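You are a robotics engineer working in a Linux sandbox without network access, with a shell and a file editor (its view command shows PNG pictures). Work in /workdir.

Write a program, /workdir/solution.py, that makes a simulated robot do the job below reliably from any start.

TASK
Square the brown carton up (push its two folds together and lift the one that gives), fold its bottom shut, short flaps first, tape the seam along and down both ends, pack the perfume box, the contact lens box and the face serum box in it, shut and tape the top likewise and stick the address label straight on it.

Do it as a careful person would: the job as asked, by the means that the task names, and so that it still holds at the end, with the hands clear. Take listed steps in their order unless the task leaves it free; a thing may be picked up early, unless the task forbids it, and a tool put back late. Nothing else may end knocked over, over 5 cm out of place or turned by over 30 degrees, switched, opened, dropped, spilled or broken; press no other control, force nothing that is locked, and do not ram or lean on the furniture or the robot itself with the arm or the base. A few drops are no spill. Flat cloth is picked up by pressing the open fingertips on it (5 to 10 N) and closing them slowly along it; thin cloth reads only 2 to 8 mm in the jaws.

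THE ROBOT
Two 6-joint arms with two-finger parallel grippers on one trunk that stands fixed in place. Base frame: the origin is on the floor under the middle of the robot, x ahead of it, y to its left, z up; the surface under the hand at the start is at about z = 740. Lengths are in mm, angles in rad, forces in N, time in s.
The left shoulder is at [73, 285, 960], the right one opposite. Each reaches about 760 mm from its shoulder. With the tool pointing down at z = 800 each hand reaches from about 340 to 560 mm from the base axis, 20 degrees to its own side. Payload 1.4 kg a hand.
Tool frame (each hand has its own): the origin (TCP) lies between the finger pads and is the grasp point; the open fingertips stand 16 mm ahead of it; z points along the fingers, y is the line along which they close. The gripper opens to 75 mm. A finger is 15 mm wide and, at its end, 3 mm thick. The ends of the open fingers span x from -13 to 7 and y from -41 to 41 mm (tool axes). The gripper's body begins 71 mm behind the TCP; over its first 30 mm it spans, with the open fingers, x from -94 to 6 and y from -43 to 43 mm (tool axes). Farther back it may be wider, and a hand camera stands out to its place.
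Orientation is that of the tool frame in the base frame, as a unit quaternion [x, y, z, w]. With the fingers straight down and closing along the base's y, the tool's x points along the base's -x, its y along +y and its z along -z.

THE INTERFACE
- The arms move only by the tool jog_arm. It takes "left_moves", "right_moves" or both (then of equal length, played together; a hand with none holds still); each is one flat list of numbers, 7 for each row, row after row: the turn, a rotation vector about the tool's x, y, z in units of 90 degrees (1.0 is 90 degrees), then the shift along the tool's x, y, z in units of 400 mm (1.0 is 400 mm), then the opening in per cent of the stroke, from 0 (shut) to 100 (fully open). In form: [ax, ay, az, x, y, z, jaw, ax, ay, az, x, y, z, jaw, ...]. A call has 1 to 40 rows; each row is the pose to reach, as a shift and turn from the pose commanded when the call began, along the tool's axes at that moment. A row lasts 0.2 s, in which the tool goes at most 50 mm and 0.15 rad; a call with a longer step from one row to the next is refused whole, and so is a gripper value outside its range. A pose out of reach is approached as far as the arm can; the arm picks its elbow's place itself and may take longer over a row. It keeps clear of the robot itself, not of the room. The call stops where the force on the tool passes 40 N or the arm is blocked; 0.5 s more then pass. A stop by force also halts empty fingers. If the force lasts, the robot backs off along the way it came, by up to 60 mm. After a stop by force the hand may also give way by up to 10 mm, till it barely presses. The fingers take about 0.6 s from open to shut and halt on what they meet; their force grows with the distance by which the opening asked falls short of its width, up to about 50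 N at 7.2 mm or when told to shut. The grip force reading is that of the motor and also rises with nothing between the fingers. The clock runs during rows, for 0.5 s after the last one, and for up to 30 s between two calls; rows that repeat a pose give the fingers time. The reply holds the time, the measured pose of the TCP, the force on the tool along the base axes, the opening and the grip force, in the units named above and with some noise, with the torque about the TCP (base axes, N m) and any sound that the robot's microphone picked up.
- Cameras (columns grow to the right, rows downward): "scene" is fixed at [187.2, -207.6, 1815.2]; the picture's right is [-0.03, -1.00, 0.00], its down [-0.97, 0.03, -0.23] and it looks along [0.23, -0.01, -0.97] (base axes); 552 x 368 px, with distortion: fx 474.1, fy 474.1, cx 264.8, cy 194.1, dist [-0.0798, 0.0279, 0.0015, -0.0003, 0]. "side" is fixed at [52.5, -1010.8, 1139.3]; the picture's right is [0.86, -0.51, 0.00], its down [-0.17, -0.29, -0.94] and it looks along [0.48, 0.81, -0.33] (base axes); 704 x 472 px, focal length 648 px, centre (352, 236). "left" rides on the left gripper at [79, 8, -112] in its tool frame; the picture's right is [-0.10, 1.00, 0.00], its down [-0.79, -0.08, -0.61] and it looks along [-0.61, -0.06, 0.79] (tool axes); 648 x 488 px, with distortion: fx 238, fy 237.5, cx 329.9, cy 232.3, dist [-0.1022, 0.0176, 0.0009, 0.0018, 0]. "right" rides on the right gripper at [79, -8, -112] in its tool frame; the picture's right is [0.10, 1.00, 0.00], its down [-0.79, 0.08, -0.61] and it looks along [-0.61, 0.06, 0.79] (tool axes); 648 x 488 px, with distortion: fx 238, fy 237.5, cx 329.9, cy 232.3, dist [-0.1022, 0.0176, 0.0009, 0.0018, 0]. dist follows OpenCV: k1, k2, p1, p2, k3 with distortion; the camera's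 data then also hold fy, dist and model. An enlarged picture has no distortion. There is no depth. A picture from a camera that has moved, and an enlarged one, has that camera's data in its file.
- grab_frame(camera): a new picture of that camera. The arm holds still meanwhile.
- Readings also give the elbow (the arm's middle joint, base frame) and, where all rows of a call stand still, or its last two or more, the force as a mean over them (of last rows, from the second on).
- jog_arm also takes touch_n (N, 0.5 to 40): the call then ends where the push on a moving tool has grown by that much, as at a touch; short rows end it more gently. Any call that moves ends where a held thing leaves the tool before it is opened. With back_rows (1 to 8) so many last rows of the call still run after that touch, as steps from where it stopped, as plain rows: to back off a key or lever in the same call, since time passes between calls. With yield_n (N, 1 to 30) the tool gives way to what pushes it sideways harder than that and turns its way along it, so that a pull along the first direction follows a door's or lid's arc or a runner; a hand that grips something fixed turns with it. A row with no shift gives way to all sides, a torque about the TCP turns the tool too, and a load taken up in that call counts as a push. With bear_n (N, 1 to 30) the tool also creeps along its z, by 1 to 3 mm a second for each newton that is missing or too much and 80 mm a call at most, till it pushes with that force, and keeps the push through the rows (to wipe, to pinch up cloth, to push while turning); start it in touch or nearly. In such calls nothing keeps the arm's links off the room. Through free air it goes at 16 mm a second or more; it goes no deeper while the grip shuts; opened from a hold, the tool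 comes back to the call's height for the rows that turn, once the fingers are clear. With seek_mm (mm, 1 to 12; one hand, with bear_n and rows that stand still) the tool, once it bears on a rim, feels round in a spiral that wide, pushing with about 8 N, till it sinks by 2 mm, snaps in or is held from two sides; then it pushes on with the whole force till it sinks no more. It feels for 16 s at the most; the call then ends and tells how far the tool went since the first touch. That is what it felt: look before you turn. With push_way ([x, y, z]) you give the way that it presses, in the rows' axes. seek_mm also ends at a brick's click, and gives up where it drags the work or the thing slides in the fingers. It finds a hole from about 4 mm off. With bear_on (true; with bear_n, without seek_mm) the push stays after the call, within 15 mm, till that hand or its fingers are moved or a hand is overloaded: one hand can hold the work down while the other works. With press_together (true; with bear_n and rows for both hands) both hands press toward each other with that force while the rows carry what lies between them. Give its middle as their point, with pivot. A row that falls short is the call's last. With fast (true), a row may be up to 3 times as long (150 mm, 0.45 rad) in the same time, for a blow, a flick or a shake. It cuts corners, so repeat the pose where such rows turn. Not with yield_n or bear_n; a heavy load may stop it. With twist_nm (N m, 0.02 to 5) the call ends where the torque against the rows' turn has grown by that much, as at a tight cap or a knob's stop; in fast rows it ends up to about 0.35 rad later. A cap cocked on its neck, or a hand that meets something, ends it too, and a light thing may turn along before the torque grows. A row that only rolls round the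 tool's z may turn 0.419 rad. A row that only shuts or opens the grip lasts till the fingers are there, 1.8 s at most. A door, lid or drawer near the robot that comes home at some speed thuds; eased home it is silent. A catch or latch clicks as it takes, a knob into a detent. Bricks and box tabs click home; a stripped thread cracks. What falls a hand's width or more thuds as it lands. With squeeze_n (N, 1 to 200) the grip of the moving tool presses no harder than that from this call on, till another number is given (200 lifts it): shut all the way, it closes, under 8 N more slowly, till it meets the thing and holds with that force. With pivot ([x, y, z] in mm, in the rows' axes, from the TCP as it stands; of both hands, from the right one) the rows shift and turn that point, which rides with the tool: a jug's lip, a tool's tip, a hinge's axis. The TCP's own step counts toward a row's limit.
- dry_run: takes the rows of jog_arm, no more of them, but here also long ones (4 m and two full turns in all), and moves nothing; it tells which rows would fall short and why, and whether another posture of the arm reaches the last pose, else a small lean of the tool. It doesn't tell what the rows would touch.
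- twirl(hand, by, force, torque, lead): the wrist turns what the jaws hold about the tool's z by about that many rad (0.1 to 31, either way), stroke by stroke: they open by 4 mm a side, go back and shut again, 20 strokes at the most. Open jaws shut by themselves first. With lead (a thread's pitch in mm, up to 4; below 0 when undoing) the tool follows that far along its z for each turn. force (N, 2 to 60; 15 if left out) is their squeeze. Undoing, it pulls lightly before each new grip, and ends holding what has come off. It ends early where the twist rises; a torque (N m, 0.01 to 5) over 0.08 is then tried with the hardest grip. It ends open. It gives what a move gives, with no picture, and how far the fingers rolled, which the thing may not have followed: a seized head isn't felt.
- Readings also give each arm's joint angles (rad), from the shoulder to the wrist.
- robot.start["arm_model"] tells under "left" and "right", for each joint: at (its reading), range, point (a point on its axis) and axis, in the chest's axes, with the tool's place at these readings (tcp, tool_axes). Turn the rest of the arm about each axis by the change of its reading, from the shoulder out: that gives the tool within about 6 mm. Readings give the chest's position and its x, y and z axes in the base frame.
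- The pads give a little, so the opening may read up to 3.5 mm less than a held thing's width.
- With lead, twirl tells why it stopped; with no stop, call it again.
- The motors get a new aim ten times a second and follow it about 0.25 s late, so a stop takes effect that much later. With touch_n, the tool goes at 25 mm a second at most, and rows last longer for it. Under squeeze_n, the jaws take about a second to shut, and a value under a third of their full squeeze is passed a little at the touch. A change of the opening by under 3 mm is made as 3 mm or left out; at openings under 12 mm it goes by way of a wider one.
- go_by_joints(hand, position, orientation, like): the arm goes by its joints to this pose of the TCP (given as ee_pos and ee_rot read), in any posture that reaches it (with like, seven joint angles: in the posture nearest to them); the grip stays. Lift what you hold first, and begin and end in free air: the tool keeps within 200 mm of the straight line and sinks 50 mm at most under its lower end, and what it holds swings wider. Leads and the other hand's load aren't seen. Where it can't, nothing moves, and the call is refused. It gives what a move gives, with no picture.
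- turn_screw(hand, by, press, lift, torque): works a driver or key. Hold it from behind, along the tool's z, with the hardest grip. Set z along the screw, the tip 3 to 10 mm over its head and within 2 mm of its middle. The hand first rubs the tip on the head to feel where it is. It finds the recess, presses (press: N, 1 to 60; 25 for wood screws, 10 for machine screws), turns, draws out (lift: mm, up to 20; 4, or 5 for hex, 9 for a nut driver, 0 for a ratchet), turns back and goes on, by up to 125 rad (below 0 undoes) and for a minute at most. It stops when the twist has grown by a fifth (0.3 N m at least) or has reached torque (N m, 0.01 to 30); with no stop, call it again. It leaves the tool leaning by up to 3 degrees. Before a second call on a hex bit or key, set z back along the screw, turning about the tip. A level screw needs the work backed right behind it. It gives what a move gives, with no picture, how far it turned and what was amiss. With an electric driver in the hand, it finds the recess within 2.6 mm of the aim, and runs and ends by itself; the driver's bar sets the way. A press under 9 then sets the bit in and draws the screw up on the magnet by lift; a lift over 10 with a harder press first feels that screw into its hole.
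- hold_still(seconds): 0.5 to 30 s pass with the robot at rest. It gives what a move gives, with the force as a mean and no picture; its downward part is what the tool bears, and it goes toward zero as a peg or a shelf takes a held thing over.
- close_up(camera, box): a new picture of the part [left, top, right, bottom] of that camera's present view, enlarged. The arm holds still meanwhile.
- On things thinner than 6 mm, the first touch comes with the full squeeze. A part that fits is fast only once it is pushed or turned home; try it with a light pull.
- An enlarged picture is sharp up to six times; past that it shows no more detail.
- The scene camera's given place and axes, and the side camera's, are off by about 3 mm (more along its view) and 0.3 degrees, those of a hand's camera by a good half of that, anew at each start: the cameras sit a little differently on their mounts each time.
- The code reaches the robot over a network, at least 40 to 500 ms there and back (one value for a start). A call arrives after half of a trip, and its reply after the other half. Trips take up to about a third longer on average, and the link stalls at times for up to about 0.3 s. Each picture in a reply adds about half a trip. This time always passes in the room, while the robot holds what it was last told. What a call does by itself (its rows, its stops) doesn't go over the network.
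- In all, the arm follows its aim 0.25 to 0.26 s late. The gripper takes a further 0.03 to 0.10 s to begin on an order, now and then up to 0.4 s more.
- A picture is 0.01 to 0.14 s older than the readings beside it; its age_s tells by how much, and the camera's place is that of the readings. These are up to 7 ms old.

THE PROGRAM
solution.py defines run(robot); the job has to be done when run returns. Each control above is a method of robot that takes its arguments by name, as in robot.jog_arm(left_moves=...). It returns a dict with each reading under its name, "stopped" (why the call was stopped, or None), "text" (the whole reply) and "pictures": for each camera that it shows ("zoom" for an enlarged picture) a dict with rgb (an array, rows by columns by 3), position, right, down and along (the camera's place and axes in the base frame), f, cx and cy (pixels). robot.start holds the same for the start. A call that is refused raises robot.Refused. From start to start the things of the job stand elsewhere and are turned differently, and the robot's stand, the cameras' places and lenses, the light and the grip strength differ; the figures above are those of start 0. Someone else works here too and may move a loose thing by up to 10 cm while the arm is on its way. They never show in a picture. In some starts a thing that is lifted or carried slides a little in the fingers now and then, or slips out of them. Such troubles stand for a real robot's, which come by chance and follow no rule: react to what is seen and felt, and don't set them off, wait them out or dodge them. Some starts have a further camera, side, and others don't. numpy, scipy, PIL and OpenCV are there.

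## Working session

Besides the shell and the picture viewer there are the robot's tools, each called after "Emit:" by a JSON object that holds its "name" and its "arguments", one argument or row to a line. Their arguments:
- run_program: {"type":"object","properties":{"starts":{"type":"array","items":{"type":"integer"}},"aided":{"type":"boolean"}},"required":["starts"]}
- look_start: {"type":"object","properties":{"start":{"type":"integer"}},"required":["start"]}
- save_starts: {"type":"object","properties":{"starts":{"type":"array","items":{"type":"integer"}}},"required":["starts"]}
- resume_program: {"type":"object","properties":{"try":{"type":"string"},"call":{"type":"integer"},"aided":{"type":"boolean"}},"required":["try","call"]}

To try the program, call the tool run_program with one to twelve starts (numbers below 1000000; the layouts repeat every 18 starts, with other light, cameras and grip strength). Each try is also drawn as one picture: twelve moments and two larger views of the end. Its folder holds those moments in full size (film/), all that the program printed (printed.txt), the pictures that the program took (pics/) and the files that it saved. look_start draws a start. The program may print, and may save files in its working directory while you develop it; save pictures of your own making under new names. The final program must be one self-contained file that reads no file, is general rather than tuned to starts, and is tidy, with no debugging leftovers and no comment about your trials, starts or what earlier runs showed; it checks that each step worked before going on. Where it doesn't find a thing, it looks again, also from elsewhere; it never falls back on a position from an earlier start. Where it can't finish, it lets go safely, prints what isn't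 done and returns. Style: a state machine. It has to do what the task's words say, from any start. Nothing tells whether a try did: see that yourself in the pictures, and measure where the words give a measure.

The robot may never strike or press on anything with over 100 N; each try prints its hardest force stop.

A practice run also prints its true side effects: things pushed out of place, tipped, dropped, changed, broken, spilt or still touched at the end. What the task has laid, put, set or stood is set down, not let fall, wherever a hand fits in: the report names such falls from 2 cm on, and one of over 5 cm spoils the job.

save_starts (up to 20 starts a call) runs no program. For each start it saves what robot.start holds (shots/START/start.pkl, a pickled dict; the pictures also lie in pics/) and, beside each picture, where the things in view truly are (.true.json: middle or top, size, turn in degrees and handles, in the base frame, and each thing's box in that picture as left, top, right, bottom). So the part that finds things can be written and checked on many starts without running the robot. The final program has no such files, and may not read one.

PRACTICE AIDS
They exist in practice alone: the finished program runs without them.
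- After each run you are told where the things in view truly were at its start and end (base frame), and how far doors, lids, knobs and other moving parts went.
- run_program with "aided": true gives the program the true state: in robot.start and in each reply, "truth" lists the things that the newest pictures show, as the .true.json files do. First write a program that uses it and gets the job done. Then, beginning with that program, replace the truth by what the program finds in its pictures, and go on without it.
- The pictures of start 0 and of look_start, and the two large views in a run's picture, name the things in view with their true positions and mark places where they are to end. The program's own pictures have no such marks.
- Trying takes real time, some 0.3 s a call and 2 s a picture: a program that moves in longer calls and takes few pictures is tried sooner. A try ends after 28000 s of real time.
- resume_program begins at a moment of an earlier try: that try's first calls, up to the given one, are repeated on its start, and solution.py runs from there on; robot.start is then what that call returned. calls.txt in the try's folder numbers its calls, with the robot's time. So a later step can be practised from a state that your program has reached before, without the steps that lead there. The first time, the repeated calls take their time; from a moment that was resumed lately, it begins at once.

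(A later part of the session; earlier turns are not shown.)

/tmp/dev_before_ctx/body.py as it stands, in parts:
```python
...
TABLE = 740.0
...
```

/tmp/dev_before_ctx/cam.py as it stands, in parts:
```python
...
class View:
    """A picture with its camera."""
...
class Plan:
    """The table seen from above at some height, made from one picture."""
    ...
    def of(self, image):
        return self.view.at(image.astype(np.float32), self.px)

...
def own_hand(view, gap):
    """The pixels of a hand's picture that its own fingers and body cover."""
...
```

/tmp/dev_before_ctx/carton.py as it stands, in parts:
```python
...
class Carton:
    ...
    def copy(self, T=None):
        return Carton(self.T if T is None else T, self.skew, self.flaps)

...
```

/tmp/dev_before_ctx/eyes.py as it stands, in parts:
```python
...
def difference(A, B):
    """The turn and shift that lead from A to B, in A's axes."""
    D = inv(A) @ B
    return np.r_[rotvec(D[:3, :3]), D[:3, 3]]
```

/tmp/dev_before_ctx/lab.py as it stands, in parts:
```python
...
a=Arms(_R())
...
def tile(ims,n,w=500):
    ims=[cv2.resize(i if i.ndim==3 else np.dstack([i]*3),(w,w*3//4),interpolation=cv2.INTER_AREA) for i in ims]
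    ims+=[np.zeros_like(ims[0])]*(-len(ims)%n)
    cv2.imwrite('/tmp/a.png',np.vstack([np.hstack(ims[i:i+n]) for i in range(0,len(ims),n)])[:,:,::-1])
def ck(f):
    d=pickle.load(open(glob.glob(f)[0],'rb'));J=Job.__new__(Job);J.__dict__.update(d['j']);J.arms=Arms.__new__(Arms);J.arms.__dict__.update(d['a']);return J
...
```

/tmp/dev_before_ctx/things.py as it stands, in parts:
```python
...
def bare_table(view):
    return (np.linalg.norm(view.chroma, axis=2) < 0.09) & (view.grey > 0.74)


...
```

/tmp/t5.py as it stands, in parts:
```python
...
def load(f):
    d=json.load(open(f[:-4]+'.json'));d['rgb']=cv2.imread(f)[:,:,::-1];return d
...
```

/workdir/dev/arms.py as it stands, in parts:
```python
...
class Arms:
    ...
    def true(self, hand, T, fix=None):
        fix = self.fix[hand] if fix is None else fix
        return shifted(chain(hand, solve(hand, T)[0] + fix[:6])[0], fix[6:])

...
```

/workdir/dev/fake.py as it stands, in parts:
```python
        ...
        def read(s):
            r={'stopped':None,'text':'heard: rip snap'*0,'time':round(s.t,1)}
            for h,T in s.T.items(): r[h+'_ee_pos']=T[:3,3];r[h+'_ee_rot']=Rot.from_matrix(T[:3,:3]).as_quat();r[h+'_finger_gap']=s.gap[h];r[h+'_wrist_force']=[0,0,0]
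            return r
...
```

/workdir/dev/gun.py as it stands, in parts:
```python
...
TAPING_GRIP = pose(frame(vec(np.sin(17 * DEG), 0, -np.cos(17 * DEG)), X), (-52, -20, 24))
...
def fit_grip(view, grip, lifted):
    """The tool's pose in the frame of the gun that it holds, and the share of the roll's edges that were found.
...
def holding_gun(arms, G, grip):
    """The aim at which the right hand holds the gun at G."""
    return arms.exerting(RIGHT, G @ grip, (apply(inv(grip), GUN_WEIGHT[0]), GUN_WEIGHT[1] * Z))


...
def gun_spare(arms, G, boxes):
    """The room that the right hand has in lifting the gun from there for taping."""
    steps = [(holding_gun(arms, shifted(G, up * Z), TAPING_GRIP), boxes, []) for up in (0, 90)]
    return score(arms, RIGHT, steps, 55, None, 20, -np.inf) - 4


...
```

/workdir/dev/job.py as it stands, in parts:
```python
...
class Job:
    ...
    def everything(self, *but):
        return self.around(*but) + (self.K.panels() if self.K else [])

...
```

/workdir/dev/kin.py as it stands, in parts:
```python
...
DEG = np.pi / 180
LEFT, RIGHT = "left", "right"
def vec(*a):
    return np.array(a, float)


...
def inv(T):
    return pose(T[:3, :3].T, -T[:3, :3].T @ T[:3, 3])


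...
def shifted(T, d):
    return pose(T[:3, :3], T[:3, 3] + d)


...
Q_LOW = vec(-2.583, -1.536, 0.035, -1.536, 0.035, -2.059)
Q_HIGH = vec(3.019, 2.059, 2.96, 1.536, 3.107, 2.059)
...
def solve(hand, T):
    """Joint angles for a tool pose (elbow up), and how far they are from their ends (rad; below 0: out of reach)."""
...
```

```bash
cd /workdir && sed -n 1,80p dev/cam.py && cat dev/arms.py dev/moves.py
```

```text
# ---------------------------------------------------------------- pictures

# Colours as (log red/green, log green/blue) against the table's white, and how far they may stray.
BROWN, PINK, BLUE, GREEN = (0.21, 0.31, 0.15), (0.31, -0.12, 0.17), (-0.55, -0.37, 0.3), (-0.26, 0.15, 0.15)
BROWN_BOARD = (0.26, 0.38)
RED, AMBER, TAPE = (0.95, 0.05, 0.4), (0.45, 0.9, 0.35), (0.4, 0.75, 0.28)


class View:
    """A picture with its camera."""

    def __init__(self, data, T=None, white=None):
        self.rgb = np.ascontiguousarray(data["rgb"])
        self.f = vec(data["f"], data.get("fy", data["f"]))
        self.c = vec(data["cx"], data["cy"]) - 0.5
        self.dist = np.zeros(5) if data.get("dist") is None else np.array(data["dist"], float)
        self.T = pose(frame(data["along"], np.array(data["right"])), data["position"]) if T is None else T
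        self.size = self.rgb.shape[1::-1]
        self.white = self.table_white() if white is None else white
        self.level = cv2.GaussianBlur(self.rgb.astype(np.float32), (0, 0), 0.8) / self.white.astype(np.float32)
        logs = np.log(self.level + 0.02)
        self.chroma = logs[..., :2] - logs[..., 1:]
        self.grey = self.level.mean(2)
        self.hidden = self.mount = None

    def table_white(self):
        """The colour of the table top: the commonest bright, nearly grey one."""
        px = self.project(grid(vec(200, -750, TABLE), 8 * X, 8 * Y, 70, 150).reshape(-1, 3))
        px = px[self.inside(px)].round().astype(int)
        rgb = cv2.blur(self.rgb, (3, 3)).astype(float) + 1
        c = rgb[px[:, 1], px[:, 0]] if len(px) > 500 else rgb[::4, ::4].reshape(-1, 3)
        c = c[c[:, 1] > 0.7 * np.percentile(c[:, 1], 90)]
        chroma = np.log(c[:, :2] / c[:, 1:])
        grey = (np.abs(chroma - (0.02, 0.1)) < (0.13, 0.19)).all(1)
        return np.median(c[grey] if grey.sum() > 30 else c, 0)

    def mask(self, colour):
        return (np.linalg.norm(self.chroma - np.float32(colour[:2]), axis=2) < colour[2]) & (self.grey > 0.12)

    def project(self, points, T=None):
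        T = self.T if T is None else T
        p = (np.asarray(points, float) - T[:3, 3]) @ T[:3, :3]
        depth = np.maximum(p[..., 2], 1.0)
        x, y = np.clip(p[..., 0] / depth, -4, 4), np.clip(p[..., 1] / depth, -4, 4)
        k1, k2, p1, p2, k3 = self.dist
        r2 = x * x + y * y
        k = 1 + r2 * (k1 + r2 * (k2 + r2 * k3))
        u = x * k + 2 * p1 * x * y + p2 * (r2 + 2 * x * x)
        v = y * k + p1 * (r2 + 2 * y * y) + 2 * p2 * x * y
        return np.stack([u, v], -1) * self.f + self.c

    def rays(self, pixels):
        K = np.array([[self.f[0], 0, self.c[0]], [0, self.f[1], self.c[1]], [0, 0, 1]])
        px = np.asarray(pixels, float).reshape(-1, 1, 2)
        xy = cv2.undistortPointsIter(px, K, self.dist, None, None, (cv2.TERM_CRITERIA_COUNT, 30, 0))[:, 0]
        return np.column_stack([xy, np.ones(len(xy))]) @ self.T[:3, :3].T

    def on_level(self, pixels, z):
        d = self.rays(pixels)
        return self.T[:3, 3] + d * ((z - self.T[2, 3]) / d[:, 2])[:, None]

    def inside(self, px, margin=0):
        return np.all((px >= margin) & (px <= np.array(self.size) - 1 - margin), -1)

    def at(self, image, px):
        px = px.astype(np.float32)
        return cv2.remap(image, px[..., 0], px[..., 1], cv2.INTER_LINEAR)

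    def sample(self, image, points):
        return self.at(image, self.project(points))

    def tint(self, colour):
        """How much of a colour each pixel has; grey and black give none."""
        way = vec(colour[0], colour[1]) / (colour[0] ** 2 + colour[1] ** 2)
        return ((self.chroma @ way) * self.grey).astype(np.float32)


def grid(origin, du, dv, nu, nv):
    """Points of a plane as rows and columns."""

# ---------------------------------------------------------------- moving the arms

HANDS = (LEFT, RIGHT)
OTHER = {LEFT: RIGHT, RIGHT: LEFT}
STROKE = 75.0
STIFFNESS = vec(370, 370, 280, 20, 16, 15) * 1000
# The trunk: its slab, the arms' mounts and the mast; and the berth that the motors keep round it.
BODY = [block(30, 0, 0, (260, 850, 125)), *[block(*MOUNT[h][:2], 0, (104, 92, 250)) for h in HANDS], block(-35, 0, 0, (52, 52, 900))]
BERTH = [block(30, 0, 0, (278, 868, 130))] + BODY[1:]
TOP = pose(np.eye(3), (900, 0, TABLE - 50)), vec(780, 1500, 50)


class Trouble(Exception):
    """A step can't go on as planned."""


class Stopped(Trouble):
    """The robot has ended a move early."""


class Spent(Trouble):
    """A step has failed too often."""


def down(yaw=0.0, pitch=0.0, roll=0.0):
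    """Tool axes pointing down, turned by yaw; the fingers lean outward by pitch and to the left by roll (degrees)."""
    return rot(Z, yaw * DEG) @ rot(Y, -pitch * DEG) @ rot(X, roll * DEG) @ np.diag([-1.0, 1, -1])


PARK = {LEFT: pose(down(72), (160, 600, 975)), RIGHT: pose(down(-72), (160, -600, 975))}


def placed(R, point, on_tool=TIP):
    """The tool pose with axes R that puts a point of the tool at a given place."""
    return pose(R, np.asarray(point, float) - R @ np.asarray(on_tool, float))


class Arms:
    """Both arms, in true poses: what the motors read is corrected by each arm's joint offsets and shift."""

    def __init__(self, robot):
        self.robot, self.reading = robot, robot.start
        self.fix = {h: np.zeros(9) for h in HANDS}
        self.sent = {h: self.raw(h) for h in HANDS}
        self.jaw = {h: 100.0 for h in HANDS}
        self.load = {h: None for h in HANDS}
        self.random = np.random.default_rng(0)
        self.heard = ""
        self.adrift = set()
        self.guard = None

    def raw(self, hand):
        return pose(Rot.from_quat(self.reading[hand + "_ee_rot"]).as_matrix(), self.reading[hand + "_ee_pos"])

    def joints(self, hand):
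        return np.delete(np.array(self.reading[hand + "_joint angles"], float), 2)

    def true(self, hand, T, fix=None):
        fix = self.fix[hand] if fix is None else fix
        return shifted(chain(hand, solve(hand, T)[0] + fix[:6])[0], fix[6:])

    def solve(self, hand, T):
        """The motors' angles for a true pose, and their distance from the joints' ends."""
        q, margin = solve(hand, shifted(T, -self.fix[hand][6:]))
        own = q - self.fix[hand][:6]
        return own, min(margin, np.min(own - Q_LOW), np.min(Q_HIGH - own))

    def forward(self, hand, q):
        return shifted(chain(hand, q + self.fix[hand][:6])[0], self.fix[hand][6:])

    def at(self, hand):
        return self.true(hand, self.raw(hand))

    def aim(self, hand):
        return self.true(hand, self.sent[hand])

    def miss(self, hand, T=None):
        """How far the fingertips are from where they are aimed, or from where they would be with the tool at T."""
        return apply(self.at(hand), TIP) - apply(self.aim(hand) if T is None else T, TIP)

    def gap(self, hand):
        return float(self.reading[hand + "_finger_gap"])

    def force(self, hand):
        return np.array(self.reading.get(hand + "_mean force", self.reading[hand + "_wrist_force"]), float)

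    def balls(self, hand, T=None, gap=None):
        T = self.at(hand) if T is None else T
        return balls_at(hand, T, self.gap(hand) if gap is None else gap, self.load[hand])

    def rest(self, seconds=0.5):
        self.reading = self.robot.hold_still(seconds=seconds)

    def play(self, paths, jaws=None, **options):
        """Plays true poses as rows."""
        self.jaw.update(jaws or {})
        count = max(map(len, paths.values()))
        raws = {}
        for hand, path in paths.items():
            solved = [self.solve(hand, T) for T in path]
            if min(margin for _, margin in solved) < min(0, self.solve(hand, self.aim(hand))[1] - 0.01):
                raise Trouble(f"the {hand} hand can't reach that far")
            raws[hand] = [chain(hand, q)[0] for q, _ in solved]
            raws[hand] += raws[hand][-1:] * (count - len(path))
        for first in range(0, count, 40):
            rows = {}
            for hand, path in raws.items():
                steps = [inv(self.sent[hand]) @ T for T in path[first:first + 40]]
                rows[hand + "_moves"] = [float(v) for D in steps
                                         for v in (*rotvec(D[:3, :3]) / (np.pi / 2), *D[:3, 3] / 400, self.jaw[hand])]
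            self.reading = self.robot.jog_arm(**rows, **options)
            self.heard += "".join(line for line in self.reading["text"].split("\n") if "heard" in line)
            self.sent.update({hand: path[:first + 40][-1] for hand, path in raws.items()})
            if self.reading["stopped"]:
                self.sent = {h: self.raw(h) for h in HANDS}
                self.adrift.clear()
                why = self.reading["stopped"]
                self.load.update({h: None for h in HANDS if "left the tool" in why and f"({h} hand)" in why})
                raise Stopped(why.split(";")[0])
            if "out of reach" in self.reading["text"]:
                self.adrift.update(raws)
                lost = [h for h in raws if apart(self.sent[h], self.raw(h))[0] > 20]
                self.sent.update({h: self.raw(h) for h in lost})
                if lost:
                    raise Trouble("an arm fell short of its way")

    def regain(self, hand):
        """After a row that fell short the robot's aim isn't known; in free air this gives it a known one."""
        for T in (self.sent[hand], self.raw(hand)):
            if hand in self.adrift:
                with suppress(self.robot.Refused):
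                    self.reading = self.robot.go_by_joints(
                        hand=hand, position=T[:3, 3].tolist(), orientation=Rot.from_matrix(T[:3, :3]).as_quat().tolist(),
                        like=list(self.reading[hand + "_joint angles"]))
                    self.sent[hand] = T
                    self.adrift.discard(hand)

    def follow(self, ways, speed=150.0, spin=0.5, jaws=None, **options):
        """Takes each hand from its aim through its poses, all in step, setting off and arriving gently."""
        count = max(map(len, ways.values()))
        ways = {h: [self.aim(h)] + list(w) + list(w[-1:]) * (count - len(w)) for h, w in ways.items()}
        times = [0.0]
        for i in range(count):
            need = 1e-4
            for hand, way in ways.items():
                far, turn = apart(way[i], way[i + 1])
                swing = np.abs(self.solve(hand, way[i])[0] - self.solve(hand, way[i + 1])[0]).max()
                need = max(need, far / min(speed, 220), turn / min(spin, 0.65), swing / 0.8)
            times.append(times[-1] + need)
        rows = int(np.ceil(times[-1] / 0.2)) + (1 if times[-1] > 0.4 else 0)
        pace = np.ones(rows)
        pace[[0, -1]] = 0.5
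        moments = np.interp(np.cumsum(pace) / pace.sum() * times[-1], times, np.arange(count + 1))
        legs = np.minimum(moments.astype(int), count - 1)
        paths = {h: [blend(w[i], w[i + 1], m - i) for i, m in zip(legs, moments)] for h, w in ways.items()}
        self.play(paths, jaws, **options)

    def move(self, hand, *way, **options):
        self.follow({hand: way}, **options)

    def shift(self, hand, by, **options):
        self.move(hand, shifted(self.aim(hand), np.asarray(by, float)), **options)

    def lower(self, hand, poses, speed=70.0):
        """Takes the hand down pose by pose. Tells whether it got there, or has come to bear on something and gone no farther."""
        free = self.miss(hand)[2]
        for T in poses:
            self.move(hand, T, speed=speed)
            if self.miss(hand)[2] > free + 6:
                return False
        return True

    def back_off(self, hand, way=None):
        """Draws the hand back from where it stands, as far as it can: along its fingers unless a way is given, else upward."""
        T = self.at(hand)
        room = min(self.own_room(hand, T, self.balls(hand, T)), 10) - 1

        def free(P):
            return self.solve(hand, P)[1] > 0.01 and self.own_room(hand, P, self.balls(hand, P)) > room

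        ways = (-T[:3, 2] if way is None else way, unit(Z - T[:3, 2]), Z)
        stops = max((list(takewhile(free, [shifted(T, d * w) for d in (0, 15, 30, 45, 60)])) for w in ways), key=len)
        if apart(T, PARK[hand])[0] > 60:
            with suppress(Trouble):
                self.move(hand, self.aim(hand), *stops, speed=60)

    def grip(self, hand, opening, **options):
        """Opens or shuts the fingers to so many mm."""
        self.play({hand: [self.aim(hand)]}, {hand: float(np.clip(opening / STROKE * 100, 0, 100))}, **options)

    def settle(self, goals, within=0.6, tries=3):
        """Trims the aims till the hands are read at their goals."""
        for _ in range(tries):
            off = {h: T for h, T in goals.items()
                   if apart(T, self.at(h))[0] > within or apart(T, self.at(h))[1] > within / 100}
            if not off:
                return
            if max(np.linalg.norm(self.miss(h)) for h in off) > 20:
                raise Trouble("a hand is held up by something")
            self.follow({h: [T @ inv(self.at(h)) @ self.aim(h)] for h, T in off.items()})

    def levers(self, hand, T, on_tool):
        """Joint torques (N mm) for each newton along the base axes at a point of the tool."""
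        _, points, axes = chain(hand, self.solve(hand, T)[0] + self.fix[hand][:6])
        return np.cross(axes, apply(T, on_tool) - self.fix[hand][6:] - points)

    def exerting(self, hand, T, *pushes):
        """The aim at which the soft arm stands at T while it exerts these (point of the tool, force)."""
        torque = sum(self.levers(hand, T, point) @ force for point, force in pushes)
        return self.forward(hand, self.solve(hand, T)[0] + torque / STIFFNESS)

    def felt(self, hand, on_tool, *known):
        """The force that the tool exerts at a point, besides the known ones, judged by how the joints give way."""
        T = self.at(hand)
        give = self.solve(hand, self.aim(hand))[0] - self.solve(hand, T)[0]
        give -= sum(self.levers(hand, T, point) @ force for point, force in known) / STIFFNESS
        return np.linalg.lstsq(self.levers(hand, T, on_tool) / STIFFNESS[:, None], give, rcond=None)[0]

    def press_through(self, ways, speed=50.0):
        """Leads loaded hands through poses, adding to each pose what the arm has given way so far."""
        for goals in zip(*ways.values()):
            aims = {}
            for hand, T in zip(ways, goals):
                give = self.solve(hand, self.aim(hand))[0] - self.solve(hand, self.at(hand))[0]
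                aims[hand] = [self.forward(hand, self.solve(hand, T)[0] + give)]
            self.follow(aims, speed)

    def own_room(self, hand, T, balls):
        """How far the balls stay from their own upper arm, and from the berth that the motors keep round the trunk."""
        read = carried(T @ inv(chain(hand, self.solve(hand, T)[0])[0]), balls)
        read[CAMERA_BALL, 3] -= 9
        return min(clearance(read, BERTH), own_clearance(hand, T, balls))

    def room(self, hand, T, boxes, others, gap=None):
        """How far hand, load and arm stay from the boxes, the table, the trunk and the other arm's balls."""
        balls = self.balls(hand, T, gap)
        return min(clearance(balls, boxes + [TOP]), ball_clearance(balls, others) - 10, self.own_room(hand, T, balls))

    def route(self, hand, goal, boxes, keep=20.0):
        """Poses that lead the hand by its joints to the goal, clear of everything."""
        others = self.balls(OTHER[hand])
        start = self.aim(hand)
        (first, _), (last, margin) = self.solve(hand, start), self.solve(hand, goal)
        if margin < 0:
            raise Trouble(f"the {hand} hand can't reach that far")
        ends = [(T, self.room(hand, T, boxes, others)) for T in (start, goal)]
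        if ends[1][1] < 0:
            raise Trouble(f"no room for the {hand} hand there")

        def poses(a, b):
            n = int(np.abs(b - a).max() / 0.05) + 1
            return [self.forward(hand, a + (b - a) * (i + 1) / n) for i in range(n)]

        def clear(a, b):
            way = poses(a, b)
            for T in way[len(way) // 2::2] + way[::2]:
                need = min([keep] + [room - 2 + 0.15 * apart(T, end)[0] for end, room in ends])
                if self.room(hand, T, boxes, others) < need:
                    return False
            return True

        def lifted(T, q):
            ups = [self.solve(hand, shifted(T, dz * Z + dx * X)) for dz in (60, 130, 210, 300) for dx in (0, -60)]
            return [q] + [up for up, margin in ups if margin > 0.02 and clear(q, up)]

        def length(stops):
            return sum(np.abs(b - a).max() for a, b in zip(stops[:-1], stops[1:]))

        def joined(stops):
            return [T for a, b in zip(stops[:-1], stops[1:]) for T in poses(a, b)]

        if clear(first, last):
            return poses(first, last)
        outs, ins = lifted(start, first), lifted(goal, last)
        for stops in sorted(([first, a, b, last] for a in outs for b in ins), key=length):
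            if clear(stops[1], stops[2]):
                return joined(stops)
        for attempt in range(150):
            a, b = outs[self.random.integers(len(outs))], ins[self.random.integers(len(ins))]
            via = np.clip((a + b) / 2 + self.random.normal(0, 0.25 + attempt / 200, 6), Q_LOW + 0.15, Q_HIGH - 0.15)
            same = np.abs(self.solve(hand, self.forward(hand, via))[0] - via).max() < 1e-3
            way = joined([first, a, via, b, last]) if same and clear(a, via) and clear(via, b) else None
            if way and min(self.solve(hand, T)[1] for T in way) > 0:
                return way
        raise Trouble(f"no clear way for the {hand} hand")

    def travel(self, hand, goal, boxes, keep=20.0, guarded=True):
        """Takes the hand to a pose, and lets the guard see whether the work is still where it was."""
        self.regain(hand)
        self.follow({hand: self.route(hand, goal, boxes, keep)}, 220, 0.65)
        self.regain(hand)
        if guarded and self.guard:
            self.guard()

# ---------------------------------------------------------------- choosing postures

Posture = namedtuple("Posture", "spare at")


def choices(*ranges):
    """All combinations, those of early entries first."""
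    indices = sorted(product(*(range(len(r)) for r in ranges)), key=sum)
    return [tuple(r[i] for r, i in zip(ranges, index)) for index in indices]


def score(arms, hand, steps, gap, others, enough, beat):
    """The least of reach margin (in half degrees) and clearance (mm) over steps: (pose, boxes to avoid, boxes the tip may touch)."""
    worst = enough
    for T, _, _ in steps:
        worst = min(worst, arms.solve(hand, T)[1] / DEG * 2 - 6)
        if worst <= beat:
            return worst
    for T, avoid, touch in steps:
        balls = arms.balls(hand, T, gap)
        depth = (balls[:, :3] - T[:3, 3]) @ T[:3, 2] + balls[:, 3]
        hind = balls[(depth < -12) | (np.arange(len(balls)) >= 2 * len(FINGER))]
        worst = min(worst, clearance(balls, avoid), clearance(hind, touch + [TOP]), arms.own_room(hand, T, balls))
        if others is not None:
            worst = min(worst, ball_clearance(balls, others) - 10)
        if worst <= beat:
            break
    return worst


def choose(arms, hand, at, options, steps, gap, enough, others=None):
    """Of the postures at(option, ...), the first whose steps have enough room, else the one with most."""
    top = Posture(-np.inf, None)
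    for option in options:
        posture = partial(at, option)
        spare = score(arms, hand, steps(posture), gap, others, enough, top.spare)
        if spare > top.spare:
            top = Posture(spare, posture)
        if spare >= enough:
            break
    return top


def need(posture, what, least=0.0):
    """A posture's poses, if it has room."""
    if posture.spare < least:
        raise Trouble(f"no room to {what}")
    return posture.at


def leaning(away, lean, x):
    """Tool axes pointing down, the hand leaning by so many degrees toward a level direction."""
    return frame(-Z * np.cos(lean * DEG) - away * np.sin(lean * DEG), x)


def carton_room(K, boxes):
    """How far the carton stays from the boxes."""
    points = np.vstack([apply(T, RIM[::2] * half) for T, half in K.panels()])
    return clearance(np.column_stack([points, np.full(len(points), BOARD / 2)]), boxes + BODY)


def bearing(arms, hand, T, force):
    """The aim for T, taken to the height that the fingertips have now, at which they exert that force."""
    return arms.exerting(hand, shifted(T, arms.miss(hand, T)[2] * Z), (TIP, force))


def touch_down(arms, goals, force):
    """Lowers the fingertips till they bear on something with that force."""
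    for _ in range(8):
        before = [arms.at(h)[2, 3] for h in goals]
        arms.follow({h: [bearing(arms, h, T, -force * Z)] for h, T in goals.items()}, 30)
        if max(z - arms.at(h)[2, 3] for z, h in zip(before, goals)) < 0.3:
            return
    raise Trouble("the fingertips met nothing")
```

```bash
cd /workdir && tail -22 runs/085_start69/log.txt | cut -c1-220; ls runs/085_start69/*.ck | tr '\n' ' '; cat dev/lab.py; ls runs/085_start66/pics | head -3; ls runs/085_start66/pics/*scene.png | tail -1;  ls runs/085_start66/*.ck
```

```text
  . long 78.0 [-1.7  0.7 -1.3] [ 0.4  0.9 -0.2]
  . seen 385 -112 S yaw -1 skew 90 [42 87 45 87] 0.93
    true 
fold_longs n=303 t=619 cpu=35
  . place 365 -140 S yaw 38 skew 90 [42 87 45 87] 6
  . carry [0] 0 [-1.5  0.7  1.2] [-0.4  0.4  0.2]
  . carry [0] 14.0 [-2.3 -3.5  3.8] [-2.5  4.4  1.5]
  . carry [1] 14.0 [-3.5 -3.1  1.4] [-1.5  4.9  0.2]
  . carry [2, 3] 14.0 [-1.5 -7.1  8. ] [-2.4  4.6 -0.2]
  . carry range(4, 5) 14.0 [-2.3 -6.   7.5] [-2.2  6.   2.3]
  . carry [-1] 0 [ 0.2 -0.3  0.7] [0.5 1.7 0.4]
  . carry [-1] 0 [-0.4 -0.  -0.2] [1.4 1.4 1.6]
  . seen 365 -139 S yaw 38 skew 88 [42 87 44 87] 0.97
    true 
  . gun [ 400.  -515.2] 0.83
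  . gun [ 399.3 -515.4] 0.61
!! tape the right hand can't reach that far ['take_gun', 'move', 'follow', 'play'] 338
  . TROUBLE tape the right hand can't reach that far
!! let_go no room for the right hand there ['return_gun', 'put_gun', 'travel', 'route'] 341
!! let_go no room for the right hand there ['return_gun', 'put_gun', 'travel', 'route'] 342
!! let_go no room for the right hand there ['return_gun', 'put_gun', 'travel', 'route'] 343
END 693.3 taping the bottom, packing the face serum box, packing the contact lens box, packing the perfume box, taping the top, the label, putting the tape gun back
runs/085_start69/calibrate_19.ck runs/085_start69/calibrate_36.ck runs/085_start69/calibrate_4.ck runs/085_start69/clear_table_47.ck runs/085_start69/clear_table_70.ck runs/085_start69/clear_table_93.ck runs/085_start69/find_flat_0.ck runs/085_start69/fold_longs_281.ck runs/085_start69/fold_longs_303.ck runs/085_start69/fold_shorts_237.ck runs/085_start69/fold_shorts_259.ck runs/085_start69/lay_ready_115.ck runs/085_start69/lay_ready_141.ck runs/085_start69/square_145.ck runs/085_start69/stand_up_199.ck runs/085_start69/stand_up_210.ck """offline: all modules, ideal arms"""
import os,sys,types,numpy as np
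os.makedirs('/tmp/fake',exist_ok=True);_d=os.getcwd();os.chdir('/tmp/fake')
_src=open('/workdir/solution.py').read()
exec(compile(_src,'solution.py','exec'),globals());os.chdir(_d)
import pickle,json,glob
class _R: start=pickle.load(open('/workdir/shots/8/start.pkl','rb'))
a=Arms(_R())
def truth(i):
    T={}
    for f in glob.glob(f'/workdir/shots/{i}/pics/*.true.json'):
        for t in json.load(open(f))['things']: T[t['name']]=t
    return T
def seen(f):
    (rgb,fo,c,T,white),K=pickle.load(open(f,'rb'))
    v=View(dict(rgb=rgb,f=fo[0],fy=fo[1],cx=c[0]+.5,cy=c[1]+.5),T,white)
    return Sight(v,np.zeros(rgb.shape[:2],bool)),K
def tile(ims,n,w=500):
    ims=[cv2.resize(i if i.ndim==3 else np.dstack([i]*3),(w,w*3//4),interpolation=cv2.INTER_AREA) for i in ims]
    ims+=[np.zeros_like(ims[0])]*(-len(ims)%n)
    cv2.imwrite('/tmp/a.png',np.vstack([np.hstack(ims[i:i+n]) for i in range(0,len(ims),n)])[:,:,::-1])
def ck(f):
    d=pickle.load(open(glob.glob(f)[0],'rb'));J=Job.__new__(Job);J.__dict__.update(d['j']);J.arms=Arms.__new__(Arms);J.arms.__dict__.update(d['a']);return J
def why(arms,hand,steps,gap,others=None):
    for n,(T,avoid,touch) in enumerate(steps):
        q,m=arms.solve(hand,T);b=arms.balls(hand,T,gap);depth=(b[:,:3]-T[:3,3])@T[:3,2]+b[:,3];hind=(depth<-12)|(np.arange(len(b))>=2*len(FINGER))
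        def w(bs,bx):
            if not bx: return '-'
            D=np.array([box_distance(*x,bs) for x in bx]);i,j=np.unravel_index(D.argmin(),D.shape);return f'{D.min():.0f}(box{i},ball{j})'
        print(' ',n,f'reach {m/DEG*2-6:.0f} j{np.minimum(q-Q_LOW,Q_HIGH-q).argmin()}','avoid',w(b,avoid),'touch',w(b[hind],touch+[TOP]),f'own {arms.own_room(hand,T,b):.0f}','' if others is None else round(ball_clearance(b,others)-10))
_choose=choose
def explain(f):
    global choose
    def c(arms,hand,at,options,steps,gap,enough,others=None):
        p=_choose(arms,hand,at,options,steps,gap,enough,others);print(hand,p.at and p.at.args,round(p.spare,1));p.at and why(arms,hand,steps(p.at),gap,others);return p
    choose=c
    try: return f()
    finally: choose=_choose
000_left.json
000_left.png
000_right.json
runs/085_start66/pics/155_scene.png
runs/085_start66/calibrate_21.ck
runs/085_start66/calibrate_38.ck
runs/085_start66/calibrate_4.ck
runs/085_start66/clear_table_102.ck
runs/085_start66/clear_table_115.ck
runs/085_start66/clear_table_128.ck
runs/085_start66/clear_table_141.ck
runs/085_start66/clear_table_49.ck
runs/085_start66/clear_table_72.ck
runs/085_start66/clear_table_87.ck
runs/085_start66/find_flat_0.ck
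```

```bash
cd /workdir && cat dev/kin.py | sed -n 60,131p; cat > /tmp/t.py <<'E'
exec(open('/workdir/dev/lab.py').read())
J=ck('/workdir/runs/085_start69/fold_longs_303.ck');A=J.arms;G=J.G
print(G[:2,3],np.arctan2(G[1,0],G[0,0])/DEG,gun_spare(A,G,J.everything('gun')))
for up in (0,25,90):
    q,m=A.solve(RIGHT,holding_gun(A,shifted(G,up*Z),TAPING_GRIP));print(up,(q/DEG).round(),m/DEG)
print(Q_LOW/DEG,Q_HIGH/DEG)
E
python3 /tmp/t.py; ls runs/085_start69/pics | tail -12 | tr '\n' ' '; grep -n "grip" runs/085_start*/log.txt | grep "\. grip \[" | cut -c1-110
```

```text
def frame(z, x):
    """Axes with the given z, and x as near to the given one as can be."""
    z = unit(z)
    x = unit(x - z * np.dot(x, z))
    return np.column_stack([x, np.cross(z, x), z])


def blend(A, B, s):
    R = A[:3, :3] @ cv2.Rodrigues(rotvec(A[:3, :3].T @ B[:3, :3]) * s)[0]
    return pose(R, A[:3, 3] + s * (B[:3, 3] - A[:3, 3]))


def apart(A, B):
    """Distance and angle between two poses."""
    c = (np.trace(A[:3, :3].T @ B[:3, :3]) - 1) / 2
    return np.linalg.norm(A[:3, 3] - B[:3, 3]), np.arccos(np.clip(c, -1, 1))


# ---------------------------------------------------------------- arm model

SIDE = {LEFT: 1.0, RIGHT: -1.0}
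MOUNT = {LEFT: vec(60, 300, 960), RIGHT: vec(60, -300, 960)}
SHOULDER, UPPER, FORE, WRIST, HAND, OFFSET, BEND = 20.0, 264.0, 252.2, 74.0, 166.3, 44.0, 0.2402
Q_LOW = vec(-2.583, -1.536, 0.035, -1.536, 0.035, -2.059)
Q_HIGH = vec(3.019, 2.059, 2.96, 1.536, 3.107, 2.059)


def chain(hand, q):
    """Tool pose, joint points and joint axes at the six joint angles q."""
    s = SIDE[hand]
    radial = vec(np.cos(q[0]), -s * np.sin(q[0]), 0)
    normal = vec(-radial[1], radial[0], 0)

    def way(a):
        return radial * np.sin(a) + Z * np.cos(a)

    p1 = MOUNT[hand] + SHOULDER * radial
    p2 = p1 + UPPER * way(q[1])
    p3 = p2 + FORE * way(q[1] + q[2] - BEND)
    pitch = q[1] + q[2] + q[3]
    p4 = p3 + WRIST * way(pitch)
    back = way(pitch + np.pi / 2)
    z = way(pitch) * np.sin(q[4]) - s * normal * np.cos(q[4])
    side = vec(z[1] * back[2] - z[2] * back[1], z[2] * back[0] - z[0] * back[2], z[0] * back[1] - z[1] * back[0])
    x = back * np.cos(q[5]) - s * side * np.sin(q[5])
    y = side * np.cos(q[5]) + s * back * np.sin(q[5])
    T = pose(np.column_stack([x, y, z]), p4 + HAND * z + OFFSET * x)
    return T, np.array([MOUNT[hand], p1, p2, p3, p4, p4]), np.array([-s * Z, normal, normal, normal, -s * back, -s * z])


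def solve(hand, T):
    """Joint angles for a tool pose (elbow up), and how far they are from their ends (rad; below 0: out of reach)."""
    s = SIDE[hand]
    x, z = T[:3, 0], T[:3, 2]
    w = T[:3, 3] - HAND * z - OFFSET * x - MOUNT[hand]
    yaw = np.arctan2(w[1], w[0])
    radial = vec(np.cos(yaw), np.sin(yaw), 0)
    normal = vec(-radial[1], radial[0], 0)
    pitch = np.arctan2(z @ radial, z[2]) % (2 * np.pi)
    r = w @ radial - SHOULDER - WRIST * np.sin(pitch)
    h = w[2] - WRIST * np.cos(pitch)
    c = (r * r + h * h - UPPER ** 2 - FORE ** 2) / (2 * UPPER * FORE)
    elbow = np.arccos(np.clip(c, -1, 1))
    q1 = np.arctan2(r, h) - np.arctan2(FORE * np.sin(elbow), UPPER + FORE * np.cos(elbow))
    q2 = elbow + BEND
    back = radial * np.cos(pitch) - Z * np.sin(pitch)
    q5 = np.arctan2(s * (T[:3, 1] @ back), x @ back)
    q = vec(-s * yaw, q1, q2, wrap(pitch - q1 - q2), np.arccos(np.clip(-s * (z @ normal), -1, 1)), q5)
    stretch = elbow - 0.3 if c < 1 else -0.3 - (c - 1)
    return q, min(np.min(q - Q_LOW), np.min(Q_HIGH - q), stretch)
[ 403.4 -516.6] 25.243151455931855 16
0 [-52.  41. 106.  28.  70. 104.] 13.974070705130634
25 [-52.  38. 106.  33.  70. 104.] 13.97407070513066
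90 [-52.  30. 101.  45.  70. 104.] 13.974070705130634
[-148.  -88.    2.  -88.    2. -118.] [173.  118.  169.6  88.  178.  118. ]
381_right.json 381_right.png 383_right.json 383_right.png 384_zoom.json 384_zoom.png 385_zoom.json 385_zoom.png 389_zoom.json 389_zoom.png 390_zoom.json 390_zoom.png runs/085_start38/log.txt:99:  . grip [ 0.  -0.3  0.   2.  -2.   0.8]
runs/085_start38/log.txt:241:  . grip [ 0.  -0.4  0.   1.2 -1.6  1.1]
runs/085_start38/log.txt:253:  . grip [ 0.  -0.3  0.   1.5 -1.9  1.3]
runs/085_start40/log.txt:121:  . grip [ 0.   0.4  0.  -1.6  1.3 -1.2]
runs/085_start42/log.txt:95:  . grip [ 0.  -0.7  0.  -1.5  0.2  1.2]
runs/085_start42/log.txt:292:  . grip [ 0.  -0.2  0.  -2.7  1.1  1.2]
runs/085_start45/log.txt:169:  . grip [ 0.  -0.1  0.   1.  -1.3  3.4]
runs/085_start45/log.txt:337:  . grip [ 0.   0.1  0.   0.4 -1.1  3.2]
runs/085_start45/log.txt:373:  . grip [ 0.   0.3  0.   1.2 -0.8  2.1]
runs/085_start47/log.txt:134:  . grip [ 0.  -0.8  0.   2.4 -1.6 -1.3]
runs/085_start62/log.txt:95:  . grip [ 0.  -1.   0.  -0.4  2.8 -2.5]
runs/085_start67/log.txt:99:  . grip [ 0.   0.7  0.   1.2 -1.2  1.8]
runs/085_start67/log.txt:128:  . grip [ 0.   0.6  0.  -0.7 -1.7  2.9]
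runs/085_start67/log.txt:293:  . grip [ 0.   0.5  0.   0.1 -1.3  0.9]
runs/085_start67/log.txt:329:  . grip [ 0.   0.8  0.  -1.3 -1.1  2. ]
runs/085_start67/log.txt:355:  . grip [ 0.   0.8  0.   0.7 -1.3  0.9]
runs/085_start67/log.txt:380:  . grip [ 0.   0.6  0.  -0.5 -1.3  3.2]
runs/085_start67/log.txt:406:  . grip [ 0.   0.7  0.   1.1 -1.4  1.8]
runs/085_start67/log.txt:432:  . grip [ 0.   0.6  0.   0.8 -1.1  1.8]
runs/085_start68/log.txt:116:  . grip [ 0.   0.3  0.   1.5 -0.6  1.1]
runs/085_start68/log.txt:283:  . grip [ 0.  -0.   0.   1.3 -0.8  1.3]
runs/085_start70/log.txt:99:  . grip [ 0.  -0.6  0.  -0.3  1.9  1.4]
runs/085_start70/log.txt:242:  . grip [ 0.  -0.6  0.   0.1  0.6  3.1]
```

View /workdir/runs/085_start66/pics/155_scene.png

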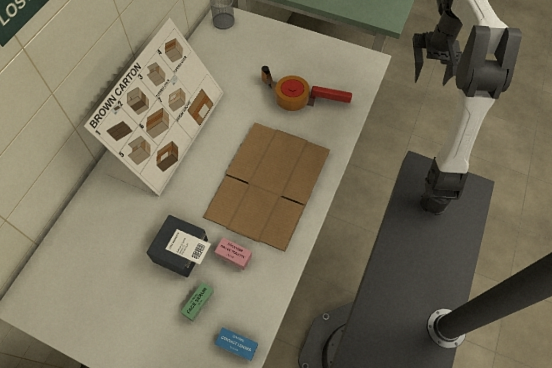

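```bash
cd /workdir && ls runs/085_start69/pics/*.png | tail -14 | xargs -n1 basename | tr '\n' ' '; grep -n "" runs/085_start69/calls.txt | sed -n 330,346p | cut -c1-150; cat > /tmp/t.py <<'E'
exec(open('/workdir/dev/lab.py').read())
fs=sorted(glob.glob('/workdir/runs/085_start69/pics/*_right.png'))[-5:]
tile([cv2.imread(f)[:,:,::-1] for f in fs[:4]],2,480)
print(fs)
E
python3 /tmp/t.py
```

```text
347_zoom.png 350_zoom.png 353_zoom.png 364_zoom.png 365_scene.png 366_zoom.png 369_right.png 372_right.png 381_right.png 383_right.png 384_zoom.png 385_zoom.png 389_zoom.png 390_zoom.png 330:330 675.3 s jog_arm
331:331 676.5 s jog_arm
332:332 677.6 s jog_arm
333:333 678.7 s jog_arm
334:334 680.3 s jog_arm
335:335 681.7 s hold_still
336:336 682.1 s grab_frame
337:337 684.3 s jog_arm
338:338 684.8 s grab_frame
339:339 685.4 s close_up
340:340 686.0 s close_up
341:341 688.6 s jog_arm
342:342 691.0 s jog_arm
343:343 693.3 s jog_arm
344:344 693.7 s close_up
345:345 694.4 s close_up
['/workdir/runs/085_start69/pics/130_right.png', '/workdir/runs/085_start69/pics/369_right.png', '/workdir/runs/085_start69/pics/372_right.png', '/workdir/runs/085_start69/pics/381_right.png', '/workdir/runs/085_start69/pics/383_right.png']
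```

View /tmp/a.png

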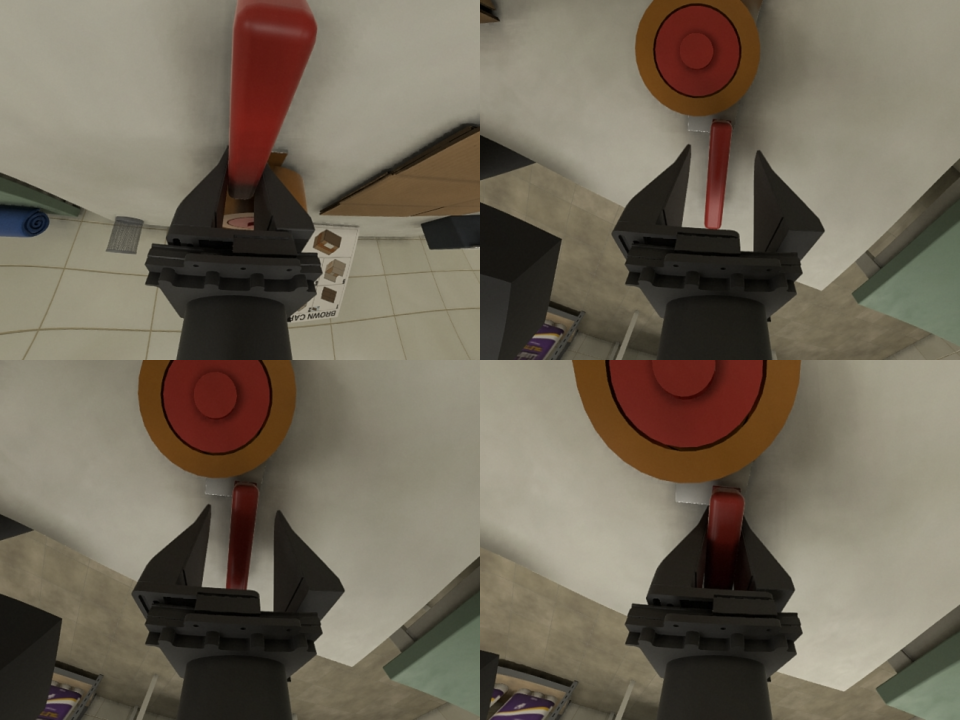

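```bash
cd /workdir && sed -n 148,206p dev/cam.py; cat > /tmp/t.py <<'E'
exec(open('/workdir/dev/lab.py').read())
def pic(f):
    d=json.load(open(f+'.json'));d['rgb']=cv2.imread(f+'.png')[:,:,::-1];return d
J=ck('/workdir/runs/085_start69/fold_longs_303.ck');A=J.arms
d=pickle.load(open('/workdir/runs/085_start69/fold_longs_303.ck','rb'));print(d.keys())
mount=d['e']['mount'][RIGHT] if 'e' in d else None
for n in (381,383):
    D=pic(f'/workdir/runs/085_start69/pics/{n}_right')
    if n==381: print(D.keys())
    raw=View(D,white=np.ones(3)).T@inv(mount);v=View(D,A.true(RIGHT,raw)@mount);v.mount=mount;v.hidden=own_hand(v,21.8)
    for l in (False,True):
        g,s=fit_grip(v,TAPING_GRIP,l);print(n,l,(difference(TAPING_GRIP,g)/vec(DEG,DEG,DEG,1,1,1)).round(1),s)
E
python3 /tmp/t.py
```

```text
    return np.vstack(points), np.vstack(along)


def find_edges(view, T, image, points, along, outward, reach, least):
    """Where the image falls off most, across each edge point and within reach (pixels) of it."""
    px = view.project(points, T)
    tangent = view.project(points + along, T) - px
    tangent /= np.linalg.norm(tangent, axis=1)[:, None] + 1e-9
    normal = tangent[:, ::-1] * (1, -1)
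    normal *= np.sign(((view.project(points + outward, T) - px) * normal).sum(1))[:, None]
    steps = np.arange(-reach - 1.5, reach + 1.51, 0.25)
    across = px[:, None] + steps[None, :, None] * normal[:, None]
    line = view.at(image, across)
    fall = line[:, :-12] - line[:, 12:]
    fall[~(view.inside(across[:, :-12], 1) & view.inside(across[:, 12:], 1))] = 0
    best = (fall * (1 - 0.3 * np.abs(steps[6:-6]) / reach)).argmax(1)
    found = px + normal * steps[best + 6][:, None]
    return found, normal, fall[np.arange(len(best)), best] > least


def own_hand(view, gap):
    """The pixels of a hand's picture that its own fingers and body cover."""
    mask = np.zeros(view.size[::-1], np.uint8)
    for sign in (1, -1):
        finger = np.array([(7, -1, 18), (7, 5, 18), (-11, -1, 18), (-11, 5, 18), (7, -1, -62), (7, 30, -62),
                           (-60, -1, -40), (-60, 20, -62)], float)
        finger[:, 1] = sign * (finger[:, 1] + gap / 2)
        cv2.fillConvexPoly(mask, cv2.convexHull(view.project(finger, view.mount).astype(np.int32)), 1)
    palm = np.array([(x, y, z) for x in (8, -95) for y in (-66, 66) for z in (-56, -86)] + [(-15, 30, -200), (-15, -30, -200)])
    cv2.fillConvexPoly(mask, cv2.convexHull(view.project(palm, view.mount).astype(np.int32)), 1)
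    return cv2.dilate(mask, np.ones((7, 7), np.uint8)) > 0


def nudged(T, x):
    return T @ pose(cv2.Rodrigues(np.asarray(x[:3], float))[0], x[3:6])


def fit_edges(view, edges, image, place, size, reaches, least=0.2):
    """Fits a thing's edges to a picture. place(x) gives the camera's pose in the thing's frame.

    Returns x, the share of the edge points that were found where they belong, and the fit's normal matrix.
    """
    points, along, outward = edges
    x = np.zeros(len(size))
    for reach in reaches:
        found, normal, ok = find_edges(view, place(x), image, points, along, outward, reach, least)
        if view.hidden is not None:
            ok &= view.at(view.hidden.astype(np.uint8), found[None])[0] == 0
        if ok.sum() < 12:
            return x, 0.0, None

        def misses(y):
            return ((view.project(points[ok], place(y)) - found[ok]) * normal[ok]).sum(1)

        fit = least_squares(misses, x, loss="cauchy", f_scale=max(0.5, reach / 6), x_scale=size, max_nfev=15)
        x = fit.x
    return x, (np.abs(fit.fun) < 1.2).sum() / len(points), fit.jac.T @ fit.jac


dict_keys(['a', 'e', 'j', 'n', 'state'])
dict_keys(['position', 'right', 'down', 'along', 'f', 'cx', 'cy', 'fy', 'dist', 'model', 'age_s', 'rgb'])
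381 False [0.  0.  0.  1.3 0.4 3.5] 0.53125
381 True [ 0.  -0.1  0.   1.3  0.4  3.4] 0.53125
383 False [  0.    0.    0.   15.8   0.7 -22.1] 0.6796875
383 True [  0.    2.5   0.   14.8   0.6 -18.6] 0.6875
```

```bash
cd /workdir && cat >> /tmp/t.py <<'E'
T=A.true(RIGHT,raw);print('tool',T[:3,3].round(),(A.solve(RIGHT,T)[0]/DEG).round())
G=T@inv(g);print(G[:3,3].round(),np.arctan2(G[1,0],G[0,0])/DEG)
G0=J.G
for up in (25,50,90):
    q,m=A.solve(RIGHT,holding_gun(A,shifted(G0,up*Z),g));print(up,(q/DEG).round(),m/DEG)
tile([cv2.imread(f'/workdir/runs/085_start69/pics/{n}.png')[:,:,::-1] for n in ('383_right','390_zoom')],2,480)
E
python3 /tmp/t.py | tail -5
```

```text
tool [ 369. -552.  790.] [-52.  38. 107.  32.  71. 104.]
[ 399. -515.  744.] 25.716244651894787
25 [-52.  35. 105.  35.  67. 105.] 13.416077085284641
50 [-52.  32. 103.  40.  67. 105.] 13.416077085284629
90 [-52.  28.  99.  48.  67. 105.] 13.416077085284641
```

View /tmp/a.png

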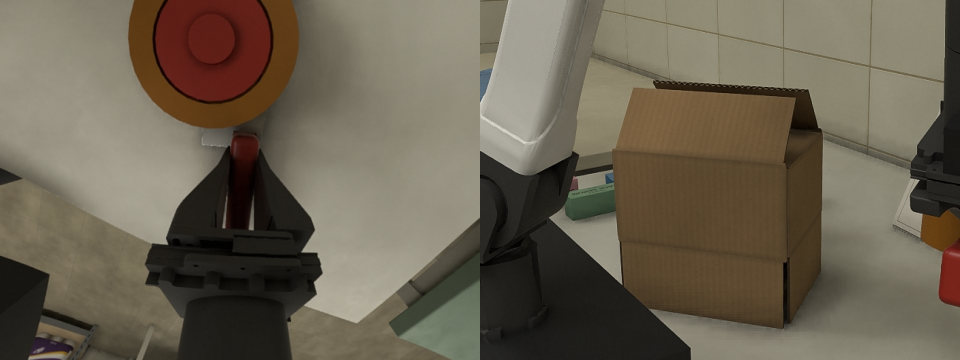

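```bash
cd /workdir && cat >> /tmp/t.py <<'E'
g=TAPING_GRIP
for n,l in ((381,False),(383,True)):
    D=pic(f'/workdir/runs/085_start69/pics/{n}_right')
    raw=View(D,white=np.ones(3)).T@inv(mount);v=View(D,A.true(RIGHT,raw)@mount);v.mount=mount;v.hidden=own_hand(v,21.8)
    g,s=fit_grip(v,g,l);print(n,l,(difference(TAPING_GRIP,g)/vec(DEG,DEG,DEG,1,1,1)).round(1),s)
E
python3 /tmp/t.py | tail -2; grep -c "" runs/085_start69/printed.txt; grep -h "slid\|left the" runs/08[45]*/log.txt | sort | uniq -c | cut -c1-170
```

```text
381 False [0.  0.  0.  1.3 0.4 3.5] 0.53125
383 True [  0.  -41.4   0.   36.8   3.2 -51.5] 0.234375
1
      1    TEXT[349] stopped in row 24 (right hand): the held thing left the tool; the commanded pose is now the measured one
      1    TEXT[647] stopped in row 6 (left hand): the held thing left the tool; the commanded pose is now the measured one
      1   . TROUBLE pack stopped in row 6 (left hand): the held thing left the tool
      1   . TROUBLE tape stopped in row 24 (right hand): the held thing left the tool
      1   . slid [ 3.8  4.2 -6. ] [-1.7  6.3  3.9]
      1   . slid [-0.7  3.4 -7.7] [3.7 6.5 4.8]
      1   . slid [-3.5  1.9 -7.6] [-0.9 -2.2  1.8]
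      1   . slid [-3.7  2.  -7.1] [-7.2  3.4  2.6]
      1   . slid [-4.2  2.  -5.9] [-4.7 -1.3  3.8]
      1   . slid [-4.7  4.3 -6.6] [-3.1 -0.5  2.1]
      1   . slid [-4.8 -0.8 -1.9] [-9.7 -1.7  4.6]
      1   . slid [-5.5  2.3 -3.4] [-6.2 -1.   4.2]
      1   . slid [-5.9  2.3 -4.9] [-4.5  1.3  3.6]
      1   . slid [-6.2 -1.5 -2. ] [-5.  -4.2  3.1]
      1   . slid [-6.3 -0.9 -1.6] [-5.  -2.4  2.5]
      1 !! pack stopped in row 6 (left hand): the held thing left the tool ['take', 'pick', 'move', 'follow', 'play'] 647
      1 !! tape stopped in row 24 (right hand): the held thing left the tool ['return_gun', 'put_gun', 'travel', 'follow', 'play'] 349
```

```bash
cd /workdir && grep -h "aside\|TROUBLE.*move" runs/085_start{66,68,70}/log.txt | cut -c1-120 | uniq | head -30; cat > /tmp/t.py <<'E'
exec(open('/workdir/dev/lab.py').read())
def pic(f):
    d=json.load(open(f+'.json'));d['rgb']=cv2.imread(f+'.png')[:,:,::-1];return d
J=ck('/workdir/runs/085_start66/clear_table_102.ck');A=J.arms
print(J.edges,J.L[:2,3])
for n,(B,h) in J.goods.items(): print(n,B[:2,3].round(),round(np.arctan2(B[1,0],B[0,0])/DEG))
v=View(pic('/workdir/runs/085_start66/pics/155_scene'))
P=Plan(v,TABLE,2.0,(200,-100),(700,560))
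im=P.of(v.rgb).copy();b=P.of(bare_table(v))>0.5
im2=im.copy();im2[b]=(0,255,0)
cv2.imwrite('/tmp/a.png',np.hstack([im,im2])[::-1,:,::-1])
E
python3 /tmp/t.py
```

```text
  . aside contact lens box left [10  0  1  0] [385. 215.] 4
  . aside perfume box left [10  0  1  0] [495. 260.] -7.8
  . aside perfume box right [10  0  1  0] [495. 260.] -9.8
  . aside perfume box left [10  0  1  9] [495. 260.] -7.8
  . aside perfume box right [10  0  1  9] [495. 260.] -9.8
!! clear_table no room to move the perfume box ['put_aside'] 73
  . TROUBLE clear_table no room to move the perfume box
  . aside perfume box left [10  0  1  0] [495. 260.] -7.8
  . aside perfume box right [10  0  1  0] [495. 260.] -9.7
  . aside perfume box left [10  0  1  9] [495. 260.] -7.8
  . aside perfume box right [10  0  1  9] [495. 260.] -9.7
!! clear_table no room to move the perfume box ['put_aside'] 88
  . TROUBLE clear_table no room to move the perfume box
  . aside perfume box left [10  0  1  0] [495. 260.] -7.8
  . aside perfume box right [10  0  1  0] [495. 260.] -9.7
  . aside perfume box left [10  0  1  9] [495. 260.] -7.8
  . aside perfume box right [10  0  1  9] [495. 260.] -9.7
!! clear_table no room to move the perfume box ['put_aside'] 103
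  . TROUBLE clear_table no room to move the perfume box
  . aside perfume box left [10  0  1  0] [495. 260.] -7.8
  . aside perfume box right [10  0  1  0] [495. 260.] -9.8
  . aside perfume box left [10  0  1  9] [495. 260.] -7.8
  . aside perfume box right [10  0  1  9] [495. 260.] -9.8
!! clear_table no room to move the perfume box ['put_aside'] 116
  . TROUBLE clear_table no room to move the perfume box
  . aside perfume box left [10  0  1  0] [495. 260.] -7.8
  . aside perfume box right [10  0  1  0] [495. 260.] -9.7
  . aside perfume box left [10  0  1  9] [495. 260.] -7.8
  . aside perfume box right [10  0  1  9] [495. 260.] -9.7
!! clear_table no room to move the perfume box ['put_aside'] 129
[308. 356.] [590.8  47.1]
face serum box [516. 153.] 81
contact lens box [382. 207.] 1
perfume box [489.   1.] 176[ WARN:0@0.239] global loadsave.cpp:1063 imwrite_ Unsupported depth image for selected encoder is fallbacked to CV_8U.
```

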